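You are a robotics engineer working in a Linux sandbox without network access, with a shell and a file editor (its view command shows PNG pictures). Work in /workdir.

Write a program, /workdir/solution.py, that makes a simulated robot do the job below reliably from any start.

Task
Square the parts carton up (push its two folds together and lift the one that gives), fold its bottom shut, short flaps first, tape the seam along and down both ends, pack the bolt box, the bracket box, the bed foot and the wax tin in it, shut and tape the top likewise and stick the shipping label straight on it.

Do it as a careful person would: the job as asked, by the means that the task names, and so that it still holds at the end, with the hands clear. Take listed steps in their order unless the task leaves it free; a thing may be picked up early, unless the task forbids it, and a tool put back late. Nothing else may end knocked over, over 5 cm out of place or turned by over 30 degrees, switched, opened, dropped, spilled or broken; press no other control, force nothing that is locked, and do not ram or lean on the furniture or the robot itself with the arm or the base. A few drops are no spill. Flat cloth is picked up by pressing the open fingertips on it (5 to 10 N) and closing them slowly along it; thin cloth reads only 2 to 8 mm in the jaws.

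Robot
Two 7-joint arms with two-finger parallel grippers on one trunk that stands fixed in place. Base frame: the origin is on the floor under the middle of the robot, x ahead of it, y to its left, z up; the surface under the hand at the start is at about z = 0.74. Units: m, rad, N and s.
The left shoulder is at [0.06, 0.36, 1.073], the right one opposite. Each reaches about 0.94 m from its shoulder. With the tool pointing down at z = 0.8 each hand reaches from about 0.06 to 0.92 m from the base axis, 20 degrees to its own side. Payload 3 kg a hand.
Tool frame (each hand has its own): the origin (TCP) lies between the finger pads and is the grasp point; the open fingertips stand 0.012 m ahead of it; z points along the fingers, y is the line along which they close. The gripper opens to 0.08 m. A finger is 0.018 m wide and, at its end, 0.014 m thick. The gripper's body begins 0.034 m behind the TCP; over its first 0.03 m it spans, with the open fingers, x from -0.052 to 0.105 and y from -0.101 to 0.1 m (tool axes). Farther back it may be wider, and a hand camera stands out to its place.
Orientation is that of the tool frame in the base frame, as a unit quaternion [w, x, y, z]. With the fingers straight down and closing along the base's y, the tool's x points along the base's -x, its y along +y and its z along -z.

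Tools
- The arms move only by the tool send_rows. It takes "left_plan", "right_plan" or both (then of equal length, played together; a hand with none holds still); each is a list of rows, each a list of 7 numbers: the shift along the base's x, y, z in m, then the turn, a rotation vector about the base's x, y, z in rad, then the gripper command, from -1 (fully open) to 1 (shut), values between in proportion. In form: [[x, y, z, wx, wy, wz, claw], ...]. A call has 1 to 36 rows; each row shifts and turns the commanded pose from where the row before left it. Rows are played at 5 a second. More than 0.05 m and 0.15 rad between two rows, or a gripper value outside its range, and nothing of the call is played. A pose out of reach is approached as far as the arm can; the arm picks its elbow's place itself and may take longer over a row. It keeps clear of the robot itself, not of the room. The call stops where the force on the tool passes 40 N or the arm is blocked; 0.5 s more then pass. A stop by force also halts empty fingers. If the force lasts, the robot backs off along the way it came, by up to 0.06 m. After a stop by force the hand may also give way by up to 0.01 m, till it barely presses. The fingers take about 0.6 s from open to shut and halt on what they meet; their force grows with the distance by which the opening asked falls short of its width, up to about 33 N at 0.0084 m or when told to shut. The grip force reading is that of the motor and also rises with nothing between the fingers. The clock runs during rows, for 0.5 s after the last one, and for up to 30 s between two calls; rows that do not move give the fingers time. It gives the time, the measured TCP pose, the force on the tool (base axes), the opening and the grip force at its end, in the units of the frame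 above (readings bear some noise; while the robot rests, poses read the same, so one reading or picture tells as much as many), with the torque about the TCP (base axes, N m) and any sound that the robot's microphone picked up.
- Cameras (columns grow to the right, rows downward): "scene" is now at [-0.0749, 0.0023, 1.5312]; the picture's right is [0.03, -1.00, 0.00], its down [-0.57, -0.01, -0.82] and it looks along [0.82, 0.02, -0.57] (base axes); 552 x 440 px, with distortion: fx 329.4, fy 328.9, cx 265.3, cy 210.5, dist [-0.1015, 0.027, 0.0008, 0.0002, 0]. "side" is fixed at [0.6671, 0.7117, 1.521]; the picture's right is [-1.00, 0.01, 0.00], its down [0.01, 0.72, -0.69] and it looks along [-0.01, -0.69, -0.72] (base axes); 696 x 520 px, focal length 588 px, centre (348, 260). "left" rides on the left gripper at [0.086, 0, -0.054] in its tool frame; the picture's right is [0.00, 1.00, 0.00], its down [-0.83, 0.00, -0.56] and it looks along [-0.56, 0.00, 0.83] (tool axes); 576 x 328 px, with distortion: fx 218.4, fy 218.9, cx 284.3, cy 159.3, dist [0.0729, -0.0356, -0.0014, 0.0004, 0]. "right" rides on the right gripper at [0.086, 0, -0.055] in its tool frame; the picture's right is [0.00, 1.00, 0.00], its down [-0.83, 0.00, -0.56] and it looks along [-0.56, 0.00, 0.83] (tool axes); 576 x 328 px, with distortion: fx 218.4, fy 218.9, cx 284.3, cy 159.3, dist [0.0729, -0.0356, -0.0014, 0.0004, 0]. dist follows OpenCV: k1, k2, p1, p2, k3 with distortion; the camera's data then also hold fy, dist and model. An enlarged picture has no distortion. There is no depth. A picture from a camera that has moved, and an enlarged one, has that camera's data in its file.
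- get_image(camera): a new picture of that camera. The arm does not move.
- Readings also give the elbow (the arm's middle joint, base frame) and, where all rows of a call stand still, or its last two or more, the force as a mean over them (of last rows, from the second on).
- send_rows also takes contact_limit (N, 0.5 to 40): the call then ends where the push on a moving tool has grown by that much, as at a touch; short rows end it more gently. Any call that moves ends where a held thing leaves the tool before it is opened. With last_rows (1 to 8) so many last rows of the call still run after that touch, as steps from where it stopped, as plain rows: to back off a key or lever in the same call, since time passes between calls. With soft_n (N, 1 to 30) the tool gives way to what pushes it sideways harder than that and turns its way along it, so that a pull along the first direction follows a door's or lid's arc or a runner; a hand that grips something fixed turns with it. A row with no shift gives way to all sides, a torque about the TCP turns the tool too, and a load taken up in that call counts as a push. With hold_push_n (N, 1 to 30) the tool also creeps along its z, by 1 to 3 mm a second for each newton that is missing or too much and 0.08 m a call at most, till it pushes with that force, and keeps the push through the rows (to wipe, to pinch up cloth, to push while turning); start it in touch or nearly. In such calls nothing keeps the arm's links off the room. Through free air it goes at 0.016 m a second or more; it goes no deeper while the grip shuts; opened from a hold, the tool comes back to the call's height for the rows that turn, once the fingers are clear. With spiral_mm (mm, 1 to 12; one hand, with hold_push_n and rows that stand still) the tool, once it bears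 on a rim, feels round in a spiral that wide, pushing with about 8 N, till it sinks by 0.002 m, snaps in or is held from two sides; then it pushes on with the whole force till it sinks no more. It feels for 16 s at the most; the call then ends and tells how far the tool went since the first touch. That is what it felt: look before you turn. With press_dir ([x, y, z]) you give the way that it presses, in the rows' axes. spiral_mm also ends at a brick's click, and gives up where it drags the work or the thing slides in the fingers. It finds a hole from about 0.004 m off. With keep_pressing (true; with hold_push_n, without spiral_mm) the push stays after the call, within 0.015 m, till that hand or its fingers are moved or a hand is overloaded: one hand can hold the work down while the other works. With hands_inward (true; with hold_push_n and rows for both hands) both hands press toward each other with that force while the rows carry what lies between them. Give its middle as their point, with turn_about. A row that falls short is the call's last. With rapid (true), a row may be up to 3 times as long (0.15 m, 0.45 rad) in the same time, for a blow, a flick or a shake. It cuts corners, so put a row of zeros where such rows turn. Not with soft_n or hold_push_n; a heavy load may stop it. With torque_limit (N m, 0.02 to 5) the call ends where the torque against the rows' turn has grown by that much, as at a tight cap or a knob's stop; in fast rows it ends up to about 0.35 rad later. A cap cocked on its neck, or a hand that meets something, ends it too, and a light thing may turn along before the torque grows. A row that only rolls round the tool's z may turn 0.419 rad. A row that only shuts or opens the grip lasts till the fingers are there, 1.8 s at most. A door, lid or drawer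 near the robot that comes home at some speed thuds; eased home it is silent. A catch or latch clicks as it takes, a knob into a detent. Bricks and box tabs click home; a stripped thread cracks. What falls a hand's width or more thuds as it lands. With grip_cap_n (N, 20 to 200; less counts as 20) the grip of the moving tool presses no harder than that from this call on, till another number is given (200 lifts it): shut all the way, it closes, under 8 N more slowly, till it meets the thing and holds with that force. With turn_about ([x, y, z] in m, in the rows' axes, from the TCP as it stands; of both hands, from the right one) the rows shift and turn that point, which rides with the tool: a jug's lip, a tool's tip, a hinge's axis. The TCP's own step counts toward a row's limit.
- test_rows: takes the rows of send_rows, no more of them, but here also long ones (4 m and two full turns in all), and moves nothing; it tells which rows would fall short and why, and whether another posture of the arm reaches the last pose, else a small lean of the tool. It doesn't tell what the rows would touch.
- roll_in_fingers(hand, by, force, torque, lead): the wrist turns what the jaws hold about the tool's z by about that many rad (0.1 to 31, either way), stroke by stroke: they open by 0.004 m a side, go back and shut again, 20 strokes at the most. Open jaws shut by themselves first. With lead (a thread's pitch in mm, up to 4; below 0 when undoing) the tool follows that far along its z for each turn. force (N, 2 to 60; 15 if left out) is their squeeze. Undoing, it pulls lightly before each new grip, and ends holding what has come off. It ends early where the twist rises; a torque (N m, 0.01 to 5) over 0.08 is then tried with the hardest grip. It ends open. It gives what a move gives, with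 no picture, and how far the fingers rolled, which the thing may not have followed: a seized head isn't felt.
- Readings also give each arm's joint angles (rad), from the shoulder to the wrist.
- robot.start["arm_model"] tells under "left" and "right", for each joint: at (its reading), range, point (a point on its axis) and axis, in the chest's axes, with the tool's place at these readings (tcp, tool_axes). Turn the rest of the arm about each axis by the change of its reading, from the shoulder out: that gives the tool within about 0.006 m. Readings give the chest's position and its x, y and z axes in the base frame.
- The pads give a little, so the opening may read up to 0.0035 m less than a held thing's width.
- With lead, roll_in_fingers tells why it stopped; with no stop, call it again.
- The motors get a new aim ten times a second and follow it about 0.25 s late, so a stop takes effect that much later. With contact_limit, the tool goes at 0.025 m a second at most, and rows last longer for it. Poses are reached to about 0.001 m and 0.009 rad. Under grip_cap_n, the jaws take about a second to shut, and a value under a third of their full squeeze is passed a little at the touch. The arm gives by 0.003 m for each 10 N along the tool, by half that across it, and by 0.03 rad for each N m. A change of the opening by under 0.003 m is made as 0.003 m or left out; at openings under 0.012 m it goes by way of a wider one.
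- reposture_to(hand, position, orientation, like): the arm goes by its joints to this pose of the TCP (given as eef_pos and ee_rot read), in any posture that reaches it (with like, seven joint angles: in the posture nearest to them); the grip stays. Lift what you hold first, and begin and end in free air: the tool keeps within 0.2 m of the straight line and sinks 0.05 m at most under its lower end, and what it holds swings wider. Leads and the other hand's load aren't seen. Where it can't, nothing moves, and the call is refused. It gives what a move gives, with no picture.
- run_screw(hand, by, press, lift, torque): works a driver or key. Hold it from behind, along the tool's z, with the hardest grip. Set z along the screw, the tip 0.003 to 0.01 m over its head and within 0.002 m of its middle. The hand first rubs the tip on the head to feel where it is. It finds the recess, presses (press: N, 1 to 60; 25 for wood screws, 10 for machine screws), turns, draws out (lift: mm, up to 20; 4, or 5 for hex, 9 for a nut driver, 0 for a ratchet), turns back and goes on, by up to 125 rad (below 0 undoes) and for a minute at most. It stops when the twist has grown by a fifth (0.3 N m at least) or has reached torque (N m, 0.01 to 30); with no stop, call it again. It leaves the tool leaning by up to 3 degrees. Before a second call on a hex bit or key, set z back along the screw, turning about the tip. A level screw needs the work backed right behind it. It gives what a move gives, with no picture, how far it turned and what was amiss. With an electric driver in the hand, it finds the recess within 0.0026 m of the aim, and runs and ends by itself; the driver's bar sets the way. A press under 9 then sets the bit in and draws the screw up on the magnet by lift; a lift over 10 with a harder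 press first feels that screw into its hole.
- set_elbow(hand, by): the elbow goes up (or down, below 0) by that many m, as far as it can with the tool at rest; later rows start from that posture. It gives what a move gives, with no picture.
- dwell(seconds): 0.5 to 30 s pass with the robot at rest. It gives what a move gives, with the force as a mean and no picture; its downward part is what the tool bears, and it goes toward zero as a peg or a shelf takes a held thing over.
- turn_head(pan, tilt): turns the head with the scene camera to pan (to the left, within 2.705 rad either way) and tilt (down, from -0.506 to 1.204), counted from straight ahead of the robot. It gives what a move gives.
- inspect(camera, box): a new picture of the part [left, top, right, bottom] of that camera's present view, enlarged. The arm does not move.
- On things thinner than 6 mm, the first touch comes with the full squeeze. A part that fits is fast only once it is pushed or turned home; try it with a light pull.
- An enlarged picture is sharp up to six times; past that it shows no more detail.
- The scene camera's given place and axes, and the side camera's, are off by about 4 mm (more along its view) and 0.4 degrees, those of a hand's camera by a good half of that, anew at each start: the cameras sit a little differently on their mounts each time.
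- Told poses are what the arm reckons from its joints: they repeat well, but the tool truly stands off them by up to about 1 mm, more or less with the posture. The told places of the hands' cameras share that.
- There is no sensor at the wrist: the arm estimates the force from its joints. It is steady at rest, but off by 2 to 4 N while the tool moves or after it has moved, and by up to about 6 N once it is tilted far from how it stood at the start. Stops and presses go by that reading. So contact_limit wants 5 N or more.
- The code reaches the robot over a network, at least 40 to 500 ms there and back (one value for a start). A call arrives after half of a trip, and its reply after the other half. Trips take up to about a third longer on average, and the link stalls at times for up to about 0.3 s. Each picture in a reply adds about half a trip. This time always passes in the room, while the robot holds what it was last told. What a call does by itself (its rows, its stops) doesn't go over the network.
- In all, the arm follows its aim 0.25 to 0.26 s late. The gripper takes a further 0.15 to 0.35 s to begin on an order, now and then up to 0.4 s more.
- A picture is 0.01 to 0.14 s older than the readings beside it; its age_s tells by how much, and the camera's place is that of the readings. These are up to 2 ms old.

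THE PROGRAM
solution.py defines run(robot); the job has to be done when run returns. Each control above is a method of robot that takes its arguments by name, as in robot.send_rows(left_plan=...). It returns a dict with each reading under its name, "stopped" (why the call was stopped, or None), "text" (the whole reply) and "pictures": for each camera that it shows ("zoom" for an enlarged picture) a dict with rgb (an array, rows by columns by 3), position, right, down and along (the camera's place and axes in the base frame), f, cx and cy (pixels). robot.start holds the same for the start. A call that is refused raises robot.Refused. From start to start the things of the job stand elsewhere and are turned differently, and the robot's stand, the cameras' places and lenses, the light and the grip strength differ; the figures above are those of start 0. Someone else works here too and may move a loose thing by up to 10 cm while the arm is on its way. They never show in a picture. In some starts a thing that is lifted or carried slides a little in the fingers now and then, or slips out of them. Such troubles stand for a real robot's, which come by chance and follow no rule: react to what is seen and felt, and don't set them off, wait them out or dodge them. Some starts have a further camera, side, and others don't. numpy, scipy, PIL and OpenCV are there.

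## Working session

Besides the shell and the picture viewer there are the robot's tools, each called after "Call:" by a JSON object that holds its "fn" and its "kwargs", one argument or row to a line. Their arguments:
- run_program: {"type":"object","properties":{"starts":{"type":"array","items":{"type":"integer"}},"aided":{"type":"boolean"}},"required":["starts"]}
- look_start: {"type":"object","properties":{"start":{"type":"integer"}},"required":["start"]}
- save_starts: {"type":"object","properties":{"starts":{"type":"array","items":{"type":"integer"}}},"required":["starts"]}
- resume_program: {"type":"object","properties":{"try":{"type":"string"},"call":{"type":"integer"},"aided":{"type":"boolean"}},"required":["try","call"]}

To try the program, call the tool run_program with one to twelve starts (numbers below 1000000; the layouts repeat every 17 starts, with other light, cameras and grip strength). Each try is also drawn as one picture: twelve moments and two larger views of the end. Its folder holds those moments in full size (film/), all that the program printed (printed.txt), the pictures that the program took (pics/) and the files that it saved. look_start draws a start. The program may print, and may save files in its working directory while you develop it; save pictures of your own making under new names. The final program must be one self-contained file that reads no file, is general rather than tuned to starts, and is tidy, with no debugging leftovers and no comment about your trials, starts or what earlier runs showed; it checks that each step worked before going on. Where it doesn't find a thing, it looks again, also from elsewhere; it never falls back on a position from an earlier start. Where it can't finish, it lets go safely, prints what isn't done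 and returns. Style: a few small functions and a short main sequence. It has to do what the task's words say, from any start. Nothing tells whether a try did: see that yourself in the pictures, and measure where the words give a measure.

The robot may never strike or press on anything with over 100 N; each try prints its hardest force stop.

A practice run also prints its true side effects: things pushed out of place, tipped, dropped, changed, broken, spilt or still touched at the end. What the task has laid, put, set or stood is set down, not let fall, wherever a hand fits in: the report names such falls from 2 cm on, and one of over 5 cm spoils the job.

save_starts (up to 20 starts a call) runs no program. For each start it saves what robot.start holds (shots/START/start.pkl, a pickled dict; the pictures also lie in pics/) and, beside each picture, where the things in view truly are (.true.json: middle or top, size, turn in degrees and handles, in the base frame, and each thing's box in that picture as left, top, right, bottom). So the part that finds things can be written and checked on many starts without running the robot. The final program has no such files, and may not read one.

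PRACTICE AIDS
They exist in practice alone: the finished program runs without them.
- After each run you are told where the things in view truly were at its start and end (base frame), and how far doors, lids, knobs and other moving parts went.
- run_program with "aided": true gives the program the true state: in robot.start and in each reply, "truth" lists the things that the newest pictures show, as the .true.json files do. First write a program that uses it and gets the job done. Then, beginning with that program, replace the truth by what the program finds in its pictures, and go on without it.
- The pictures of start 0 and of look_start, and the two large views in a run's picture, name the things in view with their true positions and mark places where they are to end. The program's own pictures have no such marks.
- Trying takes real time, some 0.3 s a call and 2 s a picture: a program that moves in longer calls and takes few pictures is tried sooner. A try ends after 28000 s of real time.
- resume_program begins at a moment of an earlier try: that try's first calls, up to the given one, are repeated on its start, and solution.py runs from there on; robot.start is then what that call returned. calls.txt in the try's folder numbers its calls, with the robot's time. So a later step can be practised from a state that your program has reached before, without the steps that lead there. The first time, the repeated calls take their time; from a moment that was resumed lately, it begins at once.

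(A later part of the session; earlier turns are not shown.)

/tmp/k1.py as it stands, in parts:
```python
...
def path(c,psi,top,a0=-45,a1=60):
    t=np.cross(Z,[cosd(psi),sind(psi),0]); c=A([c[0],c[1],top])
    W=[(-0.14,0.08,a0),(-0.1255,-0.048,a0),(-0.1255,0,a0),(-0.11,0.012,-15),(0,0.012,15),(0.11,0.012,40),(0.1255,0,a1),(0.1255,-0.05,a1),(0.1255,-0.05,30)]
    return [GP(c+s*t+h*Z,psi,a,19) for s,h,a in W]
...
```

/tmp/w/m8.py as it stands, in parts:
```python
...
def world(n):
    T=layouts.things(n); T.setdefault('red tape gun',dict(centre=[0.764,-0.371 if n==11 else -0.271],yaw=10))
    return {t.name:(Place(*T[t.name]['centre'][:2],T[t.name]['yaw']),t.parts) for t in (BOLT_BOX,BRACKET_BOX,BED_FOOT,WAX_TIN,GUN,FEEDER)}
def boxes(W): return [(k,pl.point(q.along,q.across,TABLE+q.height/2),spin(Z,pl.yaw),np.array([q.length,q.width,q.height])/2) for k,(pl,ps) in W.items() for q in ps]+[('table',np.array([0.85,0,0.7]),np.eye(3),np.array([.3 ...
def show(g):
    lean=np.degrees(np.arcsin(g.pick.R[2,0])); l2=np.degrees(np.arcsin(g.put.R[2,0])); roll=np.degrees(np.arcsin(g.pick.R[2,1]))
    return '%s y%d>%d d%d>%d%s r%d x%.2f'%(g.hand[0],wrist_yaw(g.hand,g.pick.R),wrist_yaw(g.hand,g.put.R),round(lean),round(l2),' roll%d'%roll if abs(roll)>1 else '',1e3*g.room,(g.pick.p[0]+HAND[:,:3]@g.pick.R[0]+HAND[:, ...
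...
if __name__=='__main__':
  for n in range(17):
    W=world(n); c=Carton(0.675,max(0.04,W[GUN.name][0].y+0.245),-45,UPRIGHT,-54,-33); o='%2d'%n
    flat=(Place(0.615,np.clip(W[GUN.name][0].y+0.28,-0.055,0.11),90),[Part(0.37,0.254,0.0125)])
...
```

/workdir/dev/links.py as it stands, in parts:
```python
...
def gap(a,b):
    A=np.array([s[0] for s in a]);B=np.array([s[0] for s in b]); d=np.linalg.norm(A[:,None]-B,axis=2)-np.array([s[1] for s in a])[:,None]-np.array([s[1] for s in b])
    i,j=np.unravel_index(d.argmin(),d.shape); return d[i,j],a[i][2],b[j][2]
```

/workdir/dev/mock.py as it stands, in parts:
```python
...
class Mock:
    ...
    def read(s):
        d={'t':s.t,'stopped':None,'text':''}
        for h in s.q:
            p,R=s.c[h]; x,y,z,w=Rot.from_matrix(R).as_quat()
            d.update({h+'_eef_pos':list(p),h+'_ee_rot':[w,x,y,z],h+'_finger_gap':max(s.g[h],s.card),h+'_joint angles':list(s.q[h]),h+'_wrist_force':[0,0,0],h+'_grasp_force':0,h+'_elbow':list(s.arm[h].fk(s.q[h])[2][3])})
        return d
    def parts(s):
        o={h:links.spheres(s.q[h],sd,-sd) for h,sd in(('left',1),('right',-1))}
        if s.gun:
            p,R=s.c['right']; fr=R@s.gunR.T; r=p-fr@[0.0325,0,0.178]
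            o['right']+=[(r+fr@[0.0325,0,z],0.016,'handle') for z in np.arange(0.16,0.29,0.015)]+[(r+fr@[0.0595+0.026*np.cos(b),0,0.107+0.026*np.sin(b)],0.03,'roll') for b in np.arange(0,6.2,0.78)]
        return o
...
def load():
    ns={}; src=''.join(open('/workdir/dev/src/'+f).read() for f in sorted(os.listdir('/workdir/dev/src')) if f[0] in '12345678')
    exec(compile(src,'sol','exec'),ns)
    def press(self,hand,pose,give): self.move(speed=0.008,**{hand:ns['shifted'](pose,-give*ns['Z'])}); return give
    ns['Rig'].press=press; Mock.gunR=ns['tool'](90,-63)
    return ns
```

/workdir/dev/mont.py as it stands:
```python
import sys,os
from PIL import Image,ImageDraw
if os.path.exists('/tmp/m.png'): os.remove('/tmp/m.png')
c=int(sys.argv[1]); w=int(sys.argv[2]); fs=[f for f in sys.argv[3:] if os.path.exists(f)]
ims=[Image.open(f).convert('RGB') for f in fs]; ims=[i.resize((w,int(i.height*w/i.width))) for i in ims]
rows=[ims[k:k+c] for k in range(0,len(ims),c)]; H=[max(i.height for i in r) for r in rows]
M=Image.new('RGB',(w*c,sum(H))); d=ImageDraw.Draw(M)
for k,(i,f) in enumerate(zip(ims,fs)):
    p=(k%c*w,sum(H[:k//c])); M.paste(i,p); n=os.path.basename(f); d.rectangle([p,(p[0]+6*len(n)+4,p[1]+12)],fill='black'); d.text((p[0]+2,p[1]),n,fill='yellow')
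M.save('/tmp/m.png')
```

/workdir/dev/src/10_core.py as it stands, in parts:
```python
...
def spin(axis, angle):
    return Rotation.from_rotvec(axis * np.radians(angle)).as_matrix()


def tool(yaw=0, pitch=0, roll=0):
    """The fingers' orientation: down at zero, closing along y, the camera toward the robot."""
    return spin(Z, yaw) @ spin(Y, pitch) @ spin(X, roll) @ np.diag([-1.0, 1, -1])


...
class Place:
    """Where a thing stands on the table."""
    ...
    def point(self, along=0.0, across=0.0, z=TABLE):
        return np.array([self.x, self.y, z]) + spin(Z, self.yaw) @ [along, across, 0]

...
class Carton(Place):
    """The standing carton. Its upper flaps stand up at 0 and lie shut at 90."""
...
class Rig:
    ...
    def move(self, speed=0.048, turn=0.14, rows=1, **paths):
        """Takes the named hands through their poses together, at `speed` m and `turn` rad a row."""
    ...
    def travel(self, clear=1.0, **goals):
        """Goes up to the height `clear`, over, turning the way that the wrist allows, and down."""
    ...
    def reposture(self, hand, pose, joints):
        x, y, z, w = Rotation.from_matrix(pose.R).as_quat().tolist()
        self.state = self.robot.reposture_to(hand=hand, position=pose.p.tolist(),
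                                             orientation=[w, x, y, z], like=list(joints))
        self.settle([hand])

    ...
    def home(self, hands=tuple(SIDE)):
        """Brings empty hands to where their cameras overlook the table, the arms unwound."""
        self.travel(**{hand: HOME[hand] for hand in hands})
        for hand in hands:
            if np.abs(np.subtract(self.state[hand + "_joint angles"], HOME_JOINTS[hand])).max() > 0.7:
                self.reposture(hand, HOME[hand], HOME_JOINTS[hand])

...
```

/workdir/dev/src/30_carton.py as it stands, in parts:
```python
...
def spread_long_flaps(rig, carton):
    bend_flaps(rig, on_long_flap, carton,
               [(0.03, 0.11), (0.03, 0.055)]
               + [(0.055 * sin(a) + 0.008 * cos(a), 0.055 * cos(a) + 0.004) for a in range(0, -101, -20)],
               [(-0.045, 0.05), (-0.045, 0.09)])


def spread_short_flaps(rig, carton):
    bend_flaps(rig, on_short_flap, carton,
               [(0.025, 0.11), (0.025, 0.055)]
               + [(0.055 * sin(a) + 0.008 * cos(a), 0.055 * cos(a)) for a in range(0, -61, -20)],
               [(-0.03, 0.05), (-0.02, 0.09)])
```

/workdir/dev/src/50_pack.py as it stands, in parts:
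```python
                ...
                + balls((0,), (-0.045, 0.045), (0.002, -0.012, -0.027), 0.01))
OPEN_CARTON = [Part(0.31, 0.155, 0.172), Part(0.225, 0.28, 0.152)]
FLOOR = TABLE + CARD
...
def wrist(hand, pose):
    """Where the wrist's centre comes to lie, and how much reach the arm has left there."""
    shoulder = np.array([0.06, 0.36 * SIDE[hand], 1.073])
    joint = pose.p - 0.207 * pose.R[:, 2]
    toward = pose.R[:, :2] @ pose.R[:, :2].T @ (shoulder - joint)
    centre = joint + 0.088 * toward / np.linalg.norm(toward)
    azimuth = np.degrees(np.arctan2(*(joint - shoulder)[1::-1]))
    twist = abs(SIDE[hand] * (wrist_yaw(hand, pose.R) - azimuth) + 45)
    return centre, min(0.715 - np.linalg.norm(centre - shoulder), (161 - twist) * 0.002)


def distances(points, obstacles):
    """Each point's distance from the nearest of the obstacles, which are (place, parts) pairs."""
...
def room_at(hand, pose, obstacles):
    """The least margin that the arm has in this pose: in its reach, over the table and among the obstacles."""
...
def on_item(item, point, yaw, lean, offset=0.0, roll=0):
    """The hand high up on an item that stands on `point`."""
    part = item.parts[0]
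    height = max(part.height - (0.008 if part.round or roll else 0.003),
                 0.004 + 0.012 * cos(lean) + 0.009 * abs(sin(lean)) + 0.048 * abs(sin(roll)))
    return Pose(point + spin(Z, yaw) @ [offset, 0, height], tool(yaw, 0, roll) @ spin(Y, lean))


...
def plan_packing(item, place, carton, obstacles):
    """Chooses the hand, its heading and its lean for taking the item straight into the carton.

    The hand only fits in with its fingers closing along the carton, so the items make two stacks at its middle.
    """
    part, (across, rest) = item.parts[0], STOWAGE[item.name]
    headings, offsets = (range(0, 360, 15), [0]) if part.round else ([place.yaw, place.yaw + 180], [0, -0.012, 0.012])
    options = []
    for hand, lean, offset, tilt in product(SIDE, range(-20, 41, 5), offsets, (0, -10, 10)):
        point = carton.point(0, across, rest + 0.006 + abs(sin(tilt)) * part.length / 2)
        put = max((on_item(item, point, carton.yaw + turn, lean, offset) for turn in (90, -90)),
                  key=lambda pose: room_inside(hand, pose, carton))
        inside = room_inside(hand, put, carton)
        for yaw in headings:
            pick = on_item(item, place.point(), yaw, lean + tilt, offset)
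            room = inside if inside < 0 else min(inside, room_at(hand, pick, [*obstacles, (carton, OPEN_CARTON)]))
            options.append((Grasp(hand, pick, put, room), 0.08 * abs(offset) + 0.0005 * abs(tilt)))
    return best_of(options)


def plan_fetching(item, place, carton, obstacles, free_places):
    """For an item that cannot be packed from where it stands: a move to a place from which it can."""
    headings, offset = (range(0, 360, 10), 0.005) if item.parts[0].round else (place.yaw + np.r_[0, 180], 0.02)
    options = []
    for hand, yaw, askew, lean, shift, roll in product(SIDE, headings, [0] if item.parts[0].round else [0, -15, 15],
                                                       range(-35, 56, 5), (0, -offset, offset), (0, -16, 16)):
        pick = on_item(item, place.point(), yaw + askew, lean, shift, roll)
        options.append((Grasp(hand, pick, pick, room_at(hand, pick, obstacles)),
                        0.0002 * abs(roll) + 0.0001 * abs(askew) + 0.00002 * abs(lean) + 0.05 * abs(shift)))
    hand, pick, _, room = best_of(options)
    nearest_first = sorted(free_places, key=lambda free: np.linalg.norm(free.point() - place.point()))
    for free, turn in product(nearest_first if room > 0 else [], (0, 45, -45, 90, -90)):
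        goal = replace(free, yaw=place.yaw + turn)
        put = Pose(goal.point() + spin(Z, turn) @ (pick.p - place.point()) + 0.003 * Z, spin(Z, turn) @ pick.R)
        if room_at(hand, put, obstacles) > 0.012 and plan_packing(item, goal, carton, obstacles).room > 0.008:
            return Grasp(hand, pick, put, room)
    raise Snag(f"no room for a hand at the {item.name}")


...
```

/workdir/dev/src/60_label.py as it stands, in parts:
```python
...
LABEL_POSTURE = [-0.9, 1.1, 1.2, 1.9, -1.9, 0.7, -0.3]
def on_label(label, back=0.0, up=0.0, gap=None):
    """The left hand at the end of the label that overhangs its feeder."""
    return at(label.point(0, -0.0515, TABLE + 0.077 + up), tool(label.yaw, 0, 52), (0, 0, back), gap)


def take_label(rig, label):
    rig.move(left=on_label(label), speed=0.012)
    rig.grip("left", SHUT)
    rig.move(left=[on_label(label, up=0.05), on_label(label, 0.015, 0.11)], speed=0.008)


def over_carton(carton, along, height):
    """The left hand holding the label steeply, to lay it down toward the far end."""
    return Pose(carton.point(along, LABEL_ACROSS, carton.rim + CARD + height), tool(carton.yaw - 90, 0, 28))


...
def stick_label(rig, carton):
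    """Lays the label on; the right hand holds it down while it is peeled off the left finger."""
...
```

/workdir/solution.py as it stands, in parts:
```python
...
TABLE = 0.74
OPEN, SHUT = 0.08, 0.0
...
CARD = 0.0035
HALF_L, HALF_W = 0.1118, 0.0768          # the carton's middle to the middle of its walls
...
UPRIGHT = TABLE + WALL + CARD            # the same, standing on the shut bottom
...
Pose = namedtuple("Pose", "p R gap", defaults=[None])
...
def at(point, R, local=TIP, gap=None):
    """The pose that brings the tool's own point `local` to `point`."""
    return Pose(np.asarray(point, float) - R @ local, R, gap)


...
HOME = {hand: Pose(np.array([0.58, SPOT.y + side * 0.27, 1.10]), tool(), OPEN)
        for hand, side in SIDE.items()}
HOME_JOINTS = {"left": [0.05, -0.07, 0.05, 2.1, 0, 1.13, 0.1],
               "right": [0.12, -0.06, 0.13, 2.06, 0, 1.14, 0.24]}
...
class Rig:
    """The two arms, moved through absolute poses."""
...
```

View /tmp/m.png

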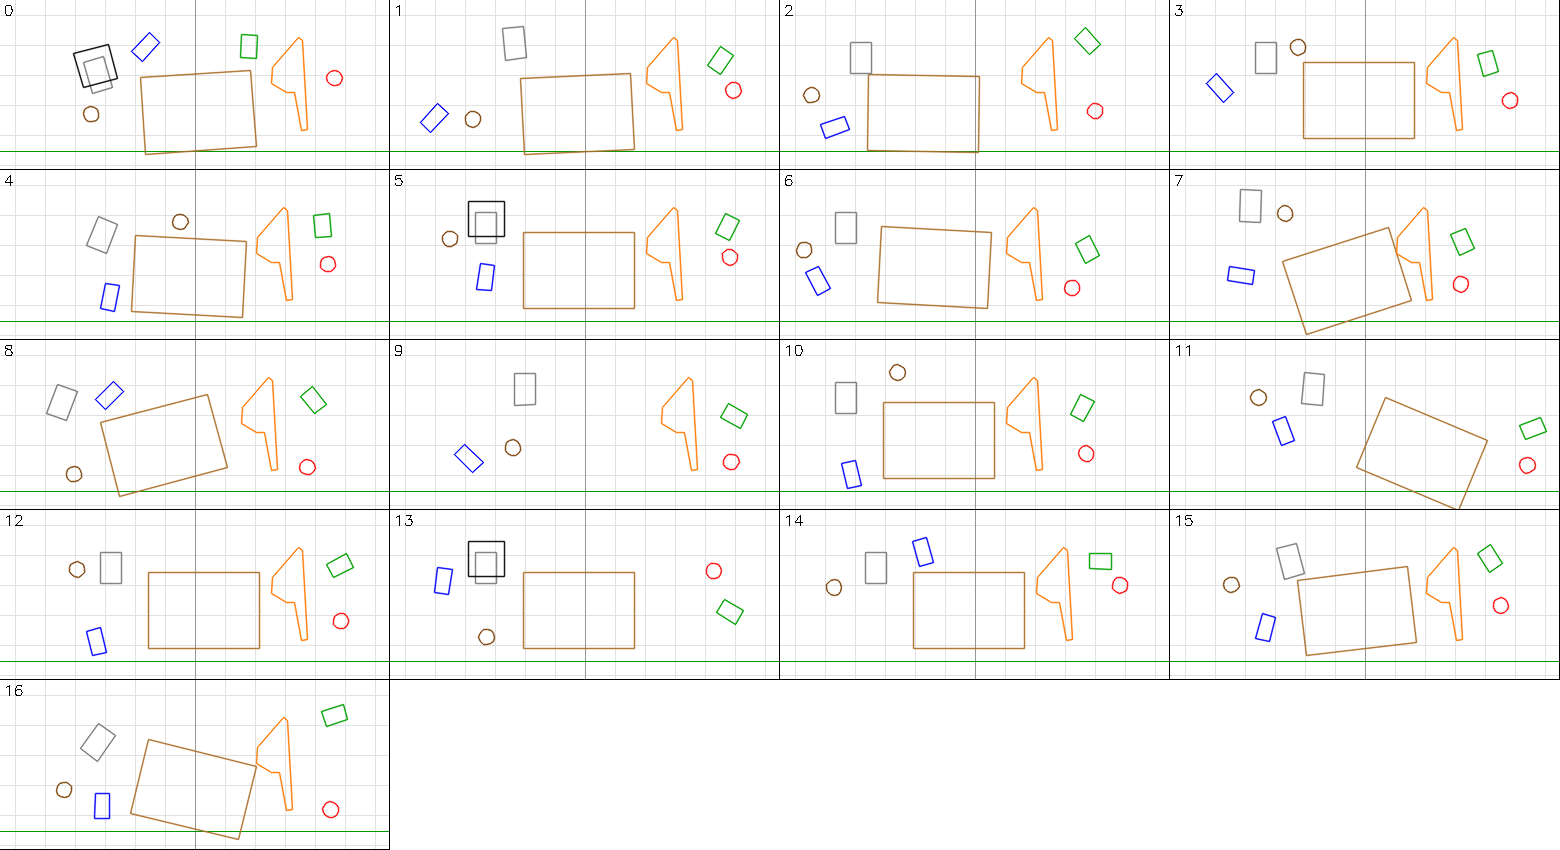

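```bash
cd /workdir/dev && python3 - <<'E'
import re
p='src/50_pack.py'; s=open(p).read()
s=s.replace("(161 - twist) * 0.002","(145 - twist) * 0.002")
s=s.replace("range(-20, 41, 5), offsets","range(-25, 36, 5), offsets")
s=s.replace("plan_packing(item, goal, carton, obstacles).room > 0.008","plan_packing(item, goal, carton, obstacles).room > 0.006")
s=s.replace("OPEN_CARTON = [Part(0.31, 0.155, 0.172), Part(0.225, 0.28, 0.152)]","OPEN_CARTON = [Part(0.335, 0.155, 0.162), Part(0.225, 0.295, 0.14)]")
open(p,'w').write(s)
p='src/30_carton.py'; s=open(p).read()
s=s.replace("for a in range(0, -101, -20)]","for a in range(0, -121, -20)]").replace("for a in range(0, -61, -20)]","for a in range(0, -76, -15)]")
open(p,'w').write(s)
p='/tmp/w/m8.py'; s=open(p).read()
s=s.replace("UPRIGHT,-54,-33","UPRIGHT,-65,-42").replace("for n in range(17):","for n in map(int,sys.argv[1:]):")
open(p,'w').write(s)
E
(python3 /tmp/w/m8.py 0 1 2 3 4 5 6 7 8 > /tmp/w/a.txt 2>&1 &  python3 /tmp/w/m8.py 9 10 11 12 13 14 15 16 > /tmp/w/b.txt 2>&1; wait); cat /tmp/w/a.txt /tmp/w/b.txt | cut -c1-330
```

```text
 0 FETCH l y-33>-78 d-29>-29 roll15 r22 x0.93[0.74 0.46]1s FETCH r y12>12 d-30>-30 r19 x0.92[ 0.66 -0.46]1s | l y91>-135 d30>30 r13 x0.84 | r y-3>45 d0>0 r12 x0.70 | l y-150>45 d35>35 r12 x0.72 | r y60>45 d25>25 r17 x0.91
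 1 | l y-43>-135 d30>30 r13 x0.78 | r y-34>45 d0>0 r12 x0.91 | l y45>45 d35>35 r12 x0.79 | r y45>45 d25>25 r17 x0.86
 2 FETCH r y28>73 d-30>-30 r23 x0.94[ 0.82 -0.38]1s | l y-70>-135 d30>30 r13 x0.74 | r y88>45 d0>0 r12 x0.92 | l y75>45 d35>35 r12 x0.85 | r y45>45 d25>25 r17 x0.79
 3 FETCH l y-114>-114 d38>38 roll15 r14 x0.96[0.7  0.34]4s | l y-138>-135 d30>30 r13 x0.82 | r y16>45 d0>0 r12 x0.89 | l y15>45 d35>35 r12 x0.87 | r y45>45 d25>25 r17 x0.83
  sim:20 left err 0.000 slack 0.20 j7 jump 0.47 [-0.1  0.5  0.2  2.5  0.2 -0.4 -3.4]
  carry:637 left err 0.000 slack 0.20 j7 jump 0.70 [ 0.7  0.7 -0.3  1.7 -0.5  0.7 -1.4]
 4 FETCH l y-10>-10 d0>0 r36 x0.68[0.62 0.3 ]1s FETCH l y-200>-155 d45>45 r18 x0.91[0.7  0.42]4s | l y-190>-135 d30>30 r8 x0.67 | r y6>45 d-15>-5 r14 x0.90 | l y60>45 d35>35 r12 x0.82 | r y45>45 d25>25 r17 x0.85
 5 | l y-187>-135 d30>30 r9 x0.76 | r y-27>45 d-15>-5 r15 x0.92 | l y105>45 d35>35 r12 x0.92 | r y45>45 d25>25 r17 x0.87
 6 | l y-153>-135 d30>30 r13 x0.74 | r y27>45 d0>0 r12 x0.84 | l y105>45 d35>35 r12 x0.88 | r y60>45 d20>20 r15 x0.77
 7 FETCH l y-150>-150 d40>40 r17 x0.94[0.82 0.5 ]4s | l y-98>-135 d30>30 r13 x0.80 | r y24>45 d0>0 r12 x0.86 | l y105>45 d35>35 r12 x0.91 | r y75>45 d20>20 r15 x0.78
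  carry:638 near -0.001 left cam-long
  carry:639 near -0.001 left cam-long
 8 FETCH l y-46>-46 d0>0 roll16 r12 x0.94[0.7  0.34]1s | l y-46>-135 d25>25 r6 x0.81 | r y39>45 d0>0 r12 x0.92 | l y45>45 d35>35 r12 x0.74 | r y45>45 d25>25 r17 x0.74
 9 FETCH l y60>60 d0>0 r44 x0.79[0.74 0.3 ]6s | l y-135>-135 d30>30 r13 x0.72 | r y62>45 d0>0 r12 x0.89 | l y60>45 d35>35 r12 x0.86 | r y60>45 d25>25 r17 x0.76
Traceback (most recent call last):
  File "/tmp/w/m8.py", line 29, in <module>
    t=time.time(); f=plan_fetching(it,p,c,obs+[flat],free); sim(it,f,boxes(W),0.88)
                     ~~~~~~~~~~~~~^^^^^^^^^^^^^^^^^^^^^^^^
  File "sol", line 623, in plan_fetching
Snag: no room for a hand at the bed foot
```

```bash
cd /workdir/dev && cat > /tmp/w/m9.py <<'E'
import sys; sys.argv=['x']; sys.path.insert(0,'/tmp/w')
from m8 import *
n=10; W=world(n); c=Carton(0.675,0.04,-45,UPRIGHT,-65,-42); flat=(Place(0.615,0.01,90),[Part(0.37,0.254,0.0125)])
p=W.pop('bed foot')[0]; obs=list(W.values())+[flat]; print(p,W['shipping label'][0])
o=[]
for yaw,lean,shift in product(range(0,360,10),range(-35,71,5),(0,-.005,.005,-.008,.008)):
    k=on_item(BED_FOOT,p.point(),yaw,lean,shift); o.append((round(room_at('left',k,obs),4),round(wrist('left',k)[1],4),yaw,lean,shift,k.p[2].round(3)))
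for x in sorted(o)[-8:]: print(x)
E
python3 /tmp/w/m9.py
```

```text
Place(x=0.941, y=0.259, yaw=156.0) Place(x=0.856, y=0.43, yaw=-90.0)
(np.float64(0.007), np.float64(0.0085), 190, 60, 0.008, np.float64(0.768))
(np.float64(0.0076), np.float64(0.0076), 190, 45, 0.008, np.float64(0.768))
(np.float64(0.0076), np.float64(0.0076), 200, 55, 0.008, np.float64(0.768))
(np.float64(0.008), np.float64(0.008), 180, 55, 0.008, np.float64(0.768))
(np.float64(0.0092), np.float64(0.0092), 180, 45, 0.008, np.float64(0.768))
(np.float64(0.0092), np.float64(0.0092), 190, 50, 0.008, np.float64(0.768))
(np.float64(0.0093), np.float64(0.0093), 190, 55, 0.008, np.float64(0.768))
(np.float64(0.0096), np.float64(0.0096), 180, 50, 0.008, np.float64(0.768))
```

```bash
cd /workdir/dev && python3 - <<'E'
p='src/50_pack.py'; s=open(p).read()
s=s.replace("room_at(hand, put, obstacles) > 0.012 and","room_at(hand, put, obstacles) > min(room, 0.012) and")
s=s.replace("(range(0, 360, 10), 0.005)","(range(0, 360, 10), 0.007)").replace("(145 - twist)","(152 - twist)")
open(p,'w').write(s)
E
(python3 /tmp/w/m8.py 0 4 9 10  > /tmp/w/a.txt 2>&1 &  python3 /tmp/w/m8.py 11 12 13 14 15 16 > /tmp/w/b.txt 2>&1; wait); cat /tmp/w/a.txt /tmp/w/b.txt | cut -c1-330
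```

```text
  carry:632 near -0.002 right neck-long
  carry:633 near -0.002 right neck-long
  carry:636 near -0.000 right neck-long
  carry:638 near -0.008 right neck-long
  carry:639 near -0.008 right neck-long
 0 FETCH l y-33>-78 d-29>-29 roll15 r22 x0.93[0.74 0.46]1s | l y91>-135 d30>30 r13 x0.84 | r y177>225 d35>35 r5 x0.96 | l y-150>45 d35>35 r12 x0.72 | r y60>45 d25>25 r17 x0.91
  sim:20 left err 0.000 slack 0.20 j7 jump 0.47 [-0.1  0.5  0.2  2.5  0.2 -0.4 -3.4]
  carry:637 left err 0.000 slack 0.20 j7 jump 0.70 [ 0.7  0.7 -0.3  1.7 -0.5  0.7 -1.4]
 4 FETCH l y-10>-10 d0>0 r36 x0.68[0.62 0.3 ]1s FETCH l y-200>-155 d45>45 r20 x0.91[0.7  0.42]4s | l y-190>-135 d30>30 r8 x0.67 | r y186>225 d15>15 r9 x0.95 | l y60>45 d35>35 r12 x0.82 | r y45>45 d25>25 r17 x0.85
 9 FETCH l y60>60 d0>0 r44 x0.79[0.74 0.3 ]5s | l y-135>-135 d30>30 r13 x0.72 | r y62>45 d0>0 r12 x0.89 | l y60>45 d35>35 r12 x0.86 | r y60>45 d25>25 r17 x0.76
Traceback (most recent call last):
  File "/tmp/w/m8.py", line 29, in <module>
    t=time.time(); f=plan_fetching(it,p,c,obs+[flat],free); sim(it,f,boxes(W),0.88)
                     ~~~~~~~~~~~~~^^^^^^^^^^^^^^^^^^^^^^^^
  File "sol", line 623, in plan_fetching
Snag: no room for a hand at the bed foot
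11 | l y21>-135 d30>30 r8 x0.89 | r y112>45 d0>0 r12 x0.86 | l y105>45 d35>35 r12 x0.95 | r y45>45 d25>25 r17 x0.75
12 | l y14>-135 d30>30 r13 x0.76 | r y118>225 d15>15 r9 x0.96 | l y105>45 d35>35 r12 x0.95 | r y60>45 d25>25 r17 x0.80
13 FETCH l y-23>67 d-20>-20 r40 x0.84[0.82 0.5 ]1s | l y-98>-135 d30>30 r13 x0.92 | r y59>45 d0>0 r12 x0.80 | l y45>45 d35>35 r12 x0.76 | r y105>45 d25>25 r17 x0.94
14 FETCH l y-150>-150 d50>50 r15 x0.93[0.7  0.34]1s FETCH r y89>89 d0>0 roll-16 r23 x0.96[ 0.7  -0.42]1s | l y15>-135 d30>30 r13 x0.85 | r y89>45 d0>0 r12 x0.80 | l y90>45 d35>35 r12 x0.89 | r y75>45 d25>25 r17 x0.91
15 | l y-15>-135 d15>25 r12 x0.76 | r y34>45 d-15>-5 r10 x0.94 | l y90>45 d35>35 r12 x0.90 | r y45>45 d25>25 r17 x0.85
16 FETCH l y-181>-136 d10>10 r39 x0.72[0.62 0.3 ]2s FETCH r y115>115 d43>43 roll-16 r11 x0.98[ 0.82 -0.46]1s | l y44>-135 d25>25 r11 x0.74 | r y107>45 d0>0 r12 x0.93 | l y45>45 d35>35 r12 x0.82 | r y45>45 d25>25 r17 x0.73
```

```bash
cd /workdir/dev && sed -i 's/(152 - twist)/(145 - twist)/' src/50_pack.py && cat > /tmp/w/m9.py <<'E'
import sys; sys.argv=['x']; sys.path.insert(0,'/tmp/w')
from m8 import *
n=10; W=world(n); c=Carton(0.675,0.04,-45,UPRIGHT,-65,-42); flat=(Place(0.615,0.01,90),[Part(0.37,0.254,0.0125)])
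p=W.pop('bed foot')[0]; obs=list(W.values())+[flat]; print(p,W['bolt box'][0])
pick=on_item(BED_FOOT,p.point(),180,50,0.007)
for x in np.arange(0.66,0.87,0.04):
  for y in np.arange(0.22,0.51,0.04):
    d=distances(np.array([[x,y,TABLE]]),obs+[(c,OPEN_CARTON)])[0]
    if d<0.06: continue
    goal=Place(x,y); o=[]
    for turn in (0,22,45,90):
        put = Pose(goal.point() + spin(Z, turn) @ (pick.p - p.point()) + 0.003 * Z, spin(Z, turn) @ pick.R); o.append(room_at('left',put,obs))
    print('%.2f %.2f d%.3f'%(x,y,d),np.round(o,3)*1000,'%.3f'%plan_packing(BED_FOOT,goal,c,obs).room)
E
python3 /tmp/w/m9.py
```

```text
Place(x=0.941, y=0.259, yaw=156.0) Place(x=0.601, y=0.412, yaw=-167.0)
0.66 0.30 d0.086 [ 3. 12. 22. 22.] 0.013
0.70 0.30 d0.076 [ 5. 20. 22. 22.] 0.013
0.70 0.34 d0.078 [ 3.  3. 14. 22.] 0.013
0.70 0.46 d0.065 [ -4. -10. -10.   2.] 0.012
0.70 0.50 d0.084 [-13.  -6.  -1.   2.] 0.013
0.74 0.30 d0.086 [22. 22. 22. 22.] 0.013
0.74 0.34 d0.084 [16.  6. 22. 22.] 0.013
0.74 0.38 d0.065 [ 3. 10.  3.  9.] 0.013
0.74 0.42 d0.063 [  4.   1.   3. -12.] 0.013
0.74 0.46 d0.063 [ -2.   8.   7. -12.] 0.013
0.74 0.50 d0.073 [-10.  18.  10. -12.] 0.013
0.78 0.26 d0.075 [22. 11. 10. 11.] 0.013
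0.78 0.30 d0.084 [18. 22. 22. 22.] 0.011
0.82 0.22 d0.082 [ 10.  11.  10. -34.] 0.013
0.82 0.26 d0.102 [ 22.  19.  22. -20.] 0.013
0.82 0.30 d0.070 [ 3. 22. 22. -8.] 0.009
0.86 0.22 d0.111 [ 22.  22.  22. -71.] -0.000
0.86 0.26 d0.110 [  9.  22.  22. -57.] 0.010
0.86 0.30 d0.070 [-12.  13.  22. -45.] 0.011
```

```bash
cd /workdir/dev && cat >> /tmp/w/m9.py <<'E'
E
cat > /tmp/w/m9.py <<'E'
import sys; sys.argv=['x']; sys.path.insert(0,'/tmp/w')
from m8 import *
import m8
n=10; W=world(n); c=Carton(0.675,0.04,-45,UPRIGHT,-65,-42); flat=(Place(0.615,np.clip(W[GUN.name][0].y+0.28,-0.055,0.11),90),[Part(0.37,0.254,0.0125)]); print(flat[0])
p=W.pop('bed foot')[0]; obs=list(W.values())
g=plan_fetching.__globals__; bo=g['best_of']
def b(o):
    r=bo(o); print(show(r)); return r
g['best_of']=b
free=[Place(x,y) for x in np.arange(0.62,0.83,0.04) for y in np.arange(-0.5,0.51,0.04) if distances(np.array([[x,y,TABLE]]),obs+[flat,(c,OPEN_CARTON)])[0]>0.085]
print([(round(f.x,2),round(f.y,2)) for f in free])
plan_fetching(BED_FOOT,p,c,obs+[flat],free)
E
python3 /tmp/w/m9.py 2>&1 | cut -c1-400
```

```text
Place(x=0.615, y=np.float64(0.10900000000000001), yaw=90)
[(np.float64(0.62), np.float64(-0.5)), (np.float64(0.66), np.float64(-0.5)), (np.float64(0.7), np.float64(-0.5)), (np.float64(0.74), np.float64(-0.5)), (np.float64(0.74), np.float64(-0.46)), (np.float64(0.78), np.float64(-0.5)), (np.float64(0.78), np.float64(-0.46)), (np.float64(0.82), np.float64(-0.5))]
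l y-170>-170 d55>55 r8 x0.95
Traceback (most recent call last):
  File "/tmp/w/m9.py", line 12, in <module>
    plan_fetching(BED_FOOT,p,c,obs+[flat],free)
    ~~~~~~~~~~~~~^^^^^^^^^^^^^^^^^^^^^^^^^^^^^^
  File "sol", line 623, in plan_fetching
Snag: no room for a hand at the bed foot
```

```bash
cd /workdir/dev && python3 - <<'E'
p='src/60_label.py'; s=open(p).read()
s=s.replace('''def take_label(rig, label):
    rig.move(left=on_label(label), speed=0.012)''','''def reach_label(rig, label):
    rig.reposture("left", on_label(label, 0.06, 0.12), LABEL_POSTURE)
    rig.move(left=on_label(label, 0.06, gap=0.048))


def take_label(rig, label):
    rig.move(left=on_label(label), speed=0.012)''')
open(p,'w').write(s)
E
cat > /tmp/w/m10.py <<'E'
import sys; sys.argv=['x']; sys.path.insert(0,'/tmp/w')
from m8 import *
def shut_box(c): return [('carton',c.point(0,0,0.792),spin(Z,c.yaw),np.array([HALF_L+.002,HALF_W+.002,.054]))]
for n in range(17):
    W=world(n); c=Carton(0.675,max(0.04,W[GUN.name][0].y+0.245),-45,UPRIGHT,90,90); L=W[FEEDER.name][0]
    m=mock.Mock(quiet=True); rig=Rig(m); rig.home(); m.quiet=False; m.margin=0.01; m.margin2=0.025; m.card=0
    m.boxes=shut_box(c)+boxes({GUN.name:W[GUN.name]})
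    print(n,'%.2f %.2f %.0f'%(L.x,L.y,L.yaw)); reach_label(rig,L); take_label(rig,L)
    if n not in (0,10): m.quiet=False
    stick_label(rig,c); m.quiet=True; rig.home()
E
python3 /tmp/w/m10.py 2>&1 | grep -v "repost left 0.000" | awk '!s[$0]++' | cut -c1-150 | head -70
```

```text
0 0.80 0.32 -74
  stick_label:686 right err 0.000 slack 0.32 j5 jump 0.79 [ 0.3  0.4  0.2  2.2  2.5  0.5 -2.8]
  rub_down:677 arms 0.005 box-hand
  rub_down:678 arms 0.008 box-hand
  rub_down:680 arms 0.005 box-hand
  rub_down:677 arms 0.001 box-hand
  rub_down:678 arms 0.005 box-hand
  stick_label:690 arms 0.013 box-hand
  stick_label:691 arms 0.015 box-hand
  rub_down:678 right err 0.000 slack 0.05 j5 jump 0.01 [ 0.5  0.6  0.1  1.9  2.8  0.4 -3. ]
1 0.91 0.23 -83
2 0.86 0.38 -90
3 0.86 0.33 -90
4 0.83 0.31 -112
5 0.86 0.33 -90
6 0.86 0.43 -90
  stick_label:686 right err 0.000 slack 0.22 j5 jump 1.10 [ 0.3  0.4  0.2  2.1  2.6  0.4 -2.9]
  rub_down:677 right err 0.000 slack 0.03 j5 jump 0.05 [ 0.5  0.6  0.2  1.8  2.8  0.3 -3. ]
  rub_down:678 right err 0.000 slack 0.03 j5 jump 0.01 [ 0.5  0.7  0.1  1.8  2.8  0.3 -3. ]
  rub_down:680 right err 0.000 slack 0.03 j5 jump 0.02 [ 0.5  0.6  0.1  1.8  2.8  0.3 -3. ]
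  rub_down:677 right err 0.000 slack 0.03 j5 jump 0.15 [ 0.7  0.6  0.   1.8  2.8  0.3 -2.9]
  rub_down:678 right err 0.000 slack 0.03 j5 jump 0.02 [ 0.7  0.6 -0.   1.8  2.8  0.4 -2.9]
  rub_down:680 right err 0.000 slack 0.04 j5 jump 0.02 [ 0.7  0.6 -0.   1.8  2.8  0.3 -2.9]
7 0.93 0.38 -92
8 0.84 0.44 -110
9 0.89 0.20 -89
  reach_label:656 near 0.004 left hand-carton
10 0.86 0.43 -90
11 0.89 0.17 -95
  reach_label:656 near 0.001 left hand-carton
  take_label:660 near 0.007 left hand-carton
12 0.86 0.28 -90
13 0.86 0.33 -90
14 0.86 0.33 -90
15 0.88 0.25 -75
  reach_label:656 near 0.003 left hand-carton
16 0.84 0.32 -125
```

```bash
cd /workdir && python3 - <<'E'
import json,glob
for f in sorted(glob.glob('shots/0/pics/*.true.json'))[:4]:
    t=json.load(open(f)); 
    if isinstance(t,dict): print(f,list(t.keys())); 
    for x in (t['things'] if isinstance(t,dict) else t):
        if 'label' in x['name'] or 'goal' in x['name']: print({k:v for k,v in x.items() if k!='box'})
E
ls runs | tail -20; ls runs/044_start14; cat runs/044_start14/report.txt 2>/dev/null | head -30; ls start0 start0/pics
```

```text
shots/0/pics/000_left.true.json ['time_s', 'things']
{'name': 'shipping label', 'centre': [0.8, 0.323, 0.815], 'size': [0.07, 0.105, 0.0], 'yaw': -74.0, 'tilt': 0, 'foot_top_z': [0.814, 0.816]}
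{'name': 'label feeder', 'centre': [0.83, 0.331, 0.777], 'size': [0.12, 0.118, 0.075], 'yaw': -74.0, 'tilt': 0, 'foot_top_z': [0.74, 0.815]}
shots/0/pics/000_right.true.json ['time_s', 'things']
{'name': 'shipping label', 'centre': [0.8, 0.323, 0.815], 'size': [0.07, 0.105, 0.0], 'yaw': -74.0, 'tilt': 0, 'foot_top_z': [0.814, 0.816]}
{'name': 'label feeder', 'centre': [0.83, 0.331, 0.777], 'size': [0.12, 0.118, 0.075], 'yaw': -74.0, 'tilt': 0, 'foot_top_z': [0.74, 0.815]}
shots/0/pics/000_scene.true.json ['time_s', 'things']
{'name': 'shipping label', 'centre': [0.8, 0.323, 0.815], 'size': [0.07, 0.105, 0.0], 'yaw': -74.0, 'tilt': 0, 'foot_top_z': [0.814, 0.816]}
{'name': 'label feeder', 'centre': [0.83, 0.331, 0.777], 'size': [0.12, 0.118, 0.075], 'yaw': -74.0, 'tilt': 0, 'foot_top_z': [0.74, 0.815]}
shots/0/pics/000_side.true.json ['time_s', 'things']
{'name': 'shipping label', 'centre': [0.8, 0.323, 0.815], 'size': [0.07, 0.105, 0.0], 'yaw': -74.0, 'tilt': 0, 'foot_top_z': [0.814, 0.816]}
{'name': 'label feeder', 'centre': [0.83, 0.331, 0.777], 'size': [0.12, 0.118, 0.075], 'yaw': -74.0, 'tilt': 0, 'foot_top_z': [0.74, 0.815]}
027_start14
028_start14
029_start14
030_start14
031_start14
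032_start14
033_start14
034_start14
035_start14
036_start14
037_start14
038_start14
039_start14
040_start14
041_start14
042_start14
043_start14
044_start14
045_start14
046_start14
L01_flipped.pkl
L01_flipped_left.jpg
L01_flipped_right.jpg
L01_flipped_scene.jpg
L01_flipped_side.jpg
L02_shifted.pkl
L02_shifted_left.jpg
L02_shifted_right.jpg
L02_shifted_scene.jpg
L02_shifted_side.jpg
L03_held.pkl
L03_held_scene.jpg
L04_slong.pkl
L04_slong_left.jpg
L04_slong_right.jpg
L04_slong_scene.jpg
L04_slong_side.jpg
L05_held.pkl
L05_held_scene.jpg
L06_sshort.pkl
L06_sshort_left.jpg
L06_sshort_right.jpg
L06_sshort_scene.jpg
L06_sshort_side.jpg
calls.txt
film
film.png
log.txt
pics
printed.txt
solution.py
start0:
pics

start0/pics:
000_left.json
000_left.png
000_right.json
000_right.png
000_scene.json
000_scene.png
000_side.json
000_side.png
```

```bash
cd /workdir && ls runs/044_start14/film; ls runs/*/ | grep -i -E "stand|sheet|instr|card" | head; python3 dev/mont.py 2 700 start0/pics/000_scene.png start0/pics/000_left.png
```

```text
00_237s.png
01_250s.png
02_264s.png
03_278s.png
04_278s.png
05_295s.png
06_296s.png
07_309s.png
08_318s.png
09_328s.png
10_335s.png
11_336s.png
a_card.pkl
a_card.png
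a_card1.pkl
a_card1.png
a_card2.pkl
a_card2.png
a_card3.pkl
a_card3.png
```

View /tmp/m.png

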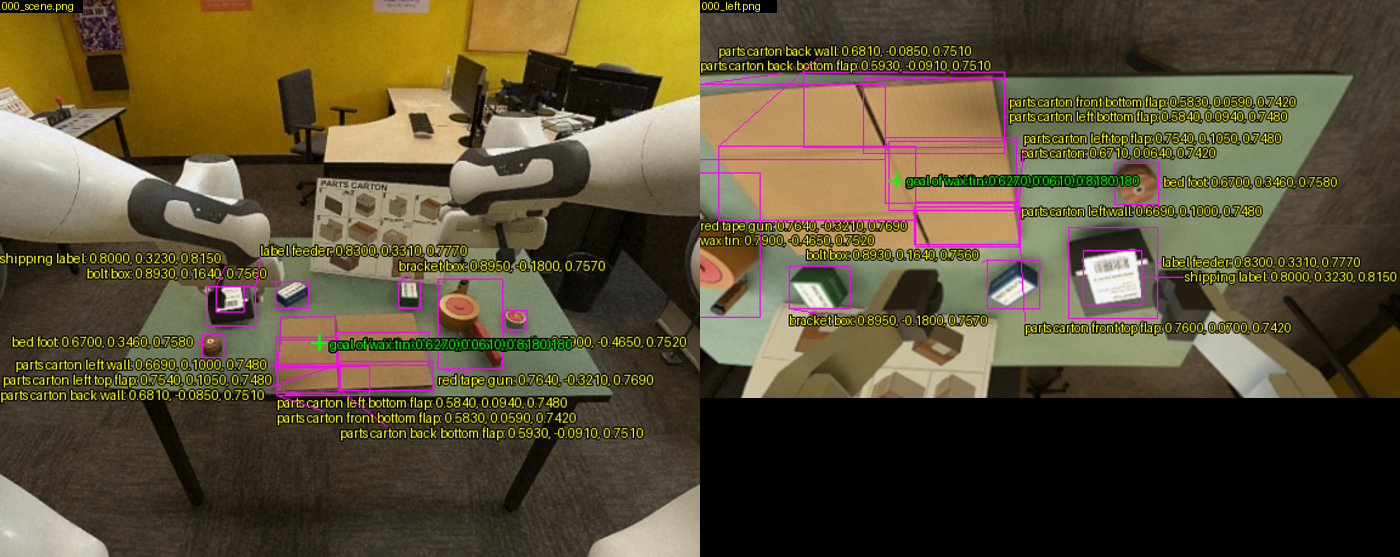

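```bash
cd /workdir && ls runs/*/a_card*.png; python3 dev/mont.py 2 700 $(ls runs/*/a_card*.png | tail -4)
```

```text
runs/002_start0/a_card.png
runs/002_start0/a_card1.png
runs/002_start0/a_card2.png
runs/002_start0/a_card3.png
```

View /tmp/m.png

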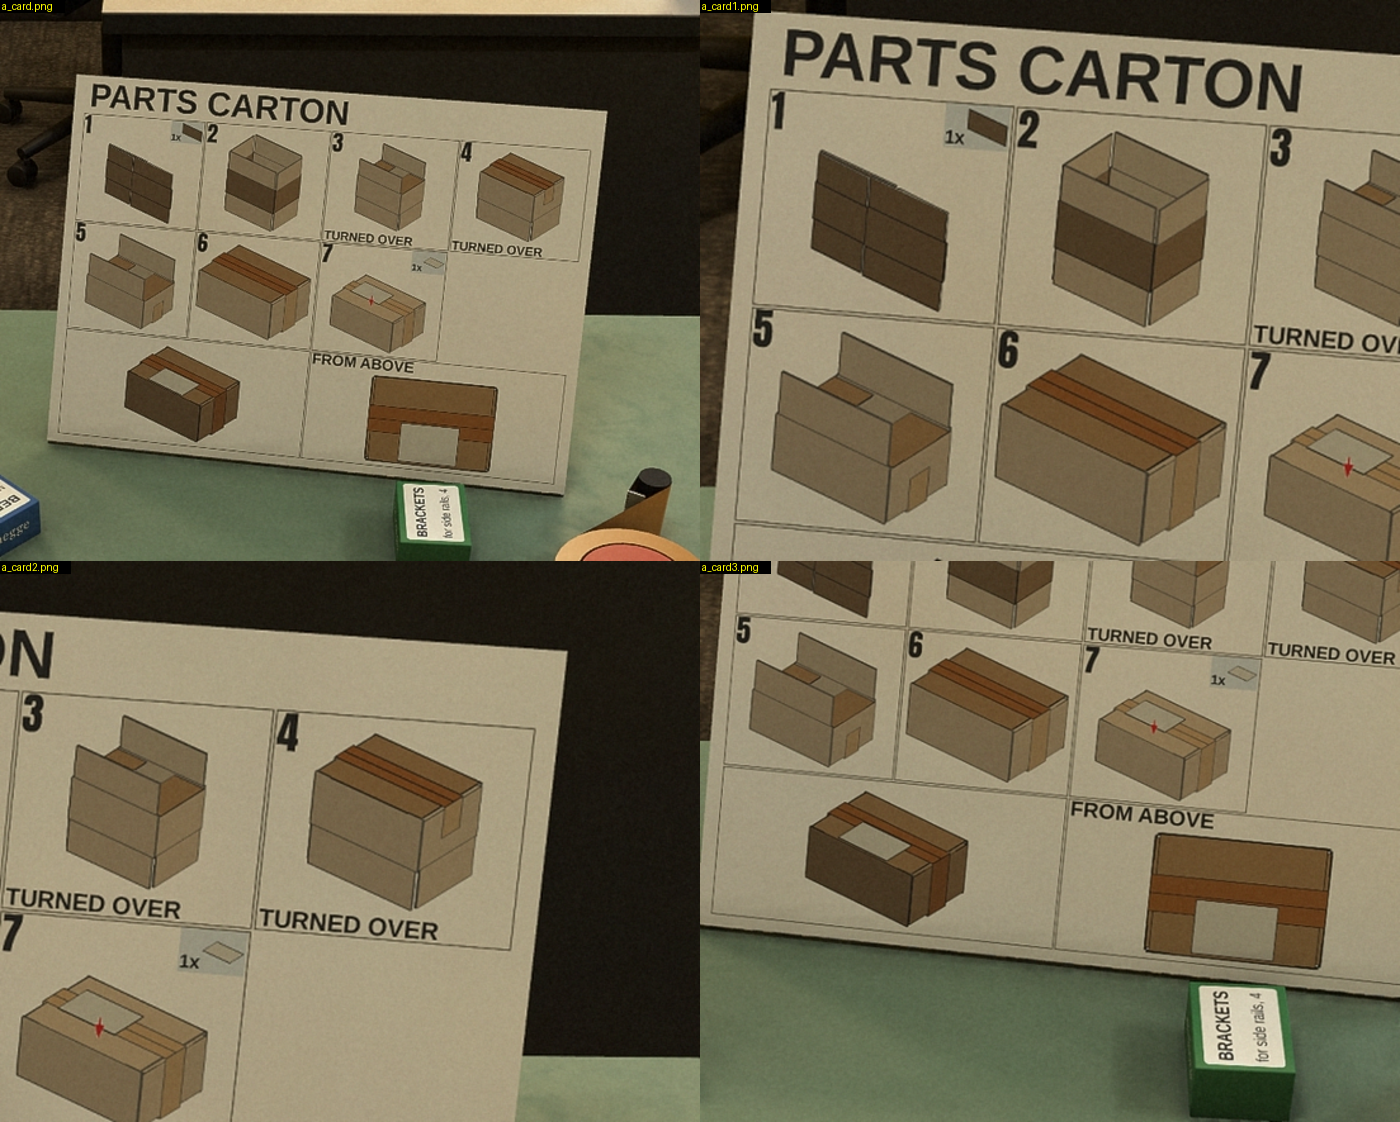

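```bash
cd /workdir/dev && cat > /tmp/w/m11.py <<'E'
import sys; sys.argv=['x']; sys.path.insert(0,'/tmp/w')
from m8 import *
import links
c=Carton(0.675,0.04,-45,UPRIGHT,90,90)
m=mock.Mock(quiet=True); rig=Rig(m); rig.home(); L=Place(0.86,0.33,-90); reach_label(rig,L); take_label(rig,L)
rig.travel(0.99,left=over_carton(c,-0.0335,0.033)); print(m.q['left'].round(1))
for y in (0.04,0.074):
 c.y=y; rig.move(left=over_carton(c,-0.0335,0.033))
 for turn in (110,135,150):
  for pitch in (-40,-50,-60):
    m.quiet=True; rig.home(['right']); rig.reposture('right',HOME['right'],HOME_JOINTS['right']); o=''
    for al,ac in ((0.035,-0.018),(0.004,-0.018)):
        P=at(c.point(al,LABEL_ACROSS+ac,c.rim+CARD),tool(c.yaw+turn,pitch),(0.009,0,0.012),SHUT)
        rig.travel(0.9,right=P); s=m.parts(); g=links.gap(s['left'],s['right'])
        low=min(p[2]-r for p,r,w in s['right'] if w in('hand','cam'))-c.rim-CARD
        o+=' gap %.3f %s-%s'%g
    print(y,turn,pitch,o,'low %.3f'%low,m.q['right'].round(1))
E
python3 /tmp/w/m11.py
```

```text
[-0.7  1.1  1.2  2.  -1.5  0.6 -1. ]
0.04 110 -40  gap 0.009 hand-box gap -0.003 hand-box low -0.015 [-0.1  0.7  0.8  2.   0.6 -0.  -1.4]
0.04 110 -50  gap 0.021 hand-box gap 0.010 hand-box low -0.034 [-0.4  1.   1.1  2.   0.8 -0.2 -1.8]
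0.04 110 -60  gap 0.035 hand-box gap 0.024 hand-box low -0.053 [-0.6  1.4  1.4  2.   1.  -0.4 -2.5]
0.04 135 -40  gap 0.010 hand-box gap -0.004 hand-box low -0.015 [-0.   0.7  0.6  1.9  0.7  0.5 -1.8]
0.04 135 -50  gap 0.023 hand-box gap 0.008 hand-box low -0.034 [-0.1  0.7  0.6  1.9  1.   0.5 -2.1]
0.04 135 -60  gap 0.038 hand-box gap 0.021 hand-box low -0.053 [-0.1  0.7  0.5  1.9  1.2  0.7 -2.3]
0.04 150 -40  gap 0.010 hand-box gap -0.005 hand-box low -0.015 [ 0.   0.7  0.5  1.8  0.6  0.7 -1.9]
0.04 150 -50  gap 0.024 hand-box gap 0.006 hand-box low -0.034 [-0.   0.7  0.5  1.7  0.8  0.8 -2.1]
0.04 150 -60  gap 0.038 hand-box gap 0.019 hand-box low -0.053 [-0.   0.8  0.4  1.7  1.   1.  -2.3]
0.074 110 -40  gap 0.009 hand-box gap -0.003 hand-box low -0.015 [-0.1  0.8  0.7  2.   0.4 -0.  -1.2]
0.074 110 -50  gap 0.021 hand-box gap 0.010 hand-box low -0.034 [-0.3  1.   1.   2.   0.5 -0.2 -1.5]
0.074 110 -60  gap 0.035 hand-box gap 0.024 hand-box low -0.053 [-0.5  1.3  1.2  2.   0.5 -0.3 -1.8]
0.074 135 -40  gap 0.010 hand-box gap -0.004 hand-box low -0.015 [-0.   0.7  0.6  1.8  0.6  0.4 -1.7]
0.074 135 -50  gap 0.023 hand-box gap 0.008 hand-box low -0.034 [-0.1  0.8  0.7  1.8  0.9  0.5 -2. ]
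0.074 135 -60  gap 0.038 hand-box gap 0.021 hand-box low -0.053 [-0.1  0.8  0.6  1.8  1.2  0.6 -2.3]
0.074 150 -40  gap 0.010 hand-box gap -0.005 hand-box low -0.015 [ 0.   0.8  0.5  1.7  0.5  0.7 -1.8]
0.074 150 -50  gap 0.024 hand-box gap 0.006 hand-box low -0.034 [ 0.   0.8  0.5  1.7  0.8  0.8 -2. ]
0.074 150 -60  gap 0.038 hand-box gap 0.019 hand-box low -0.053 [ 0.   0.8  0.5  1.7  1.   0.9 -2.2]
```

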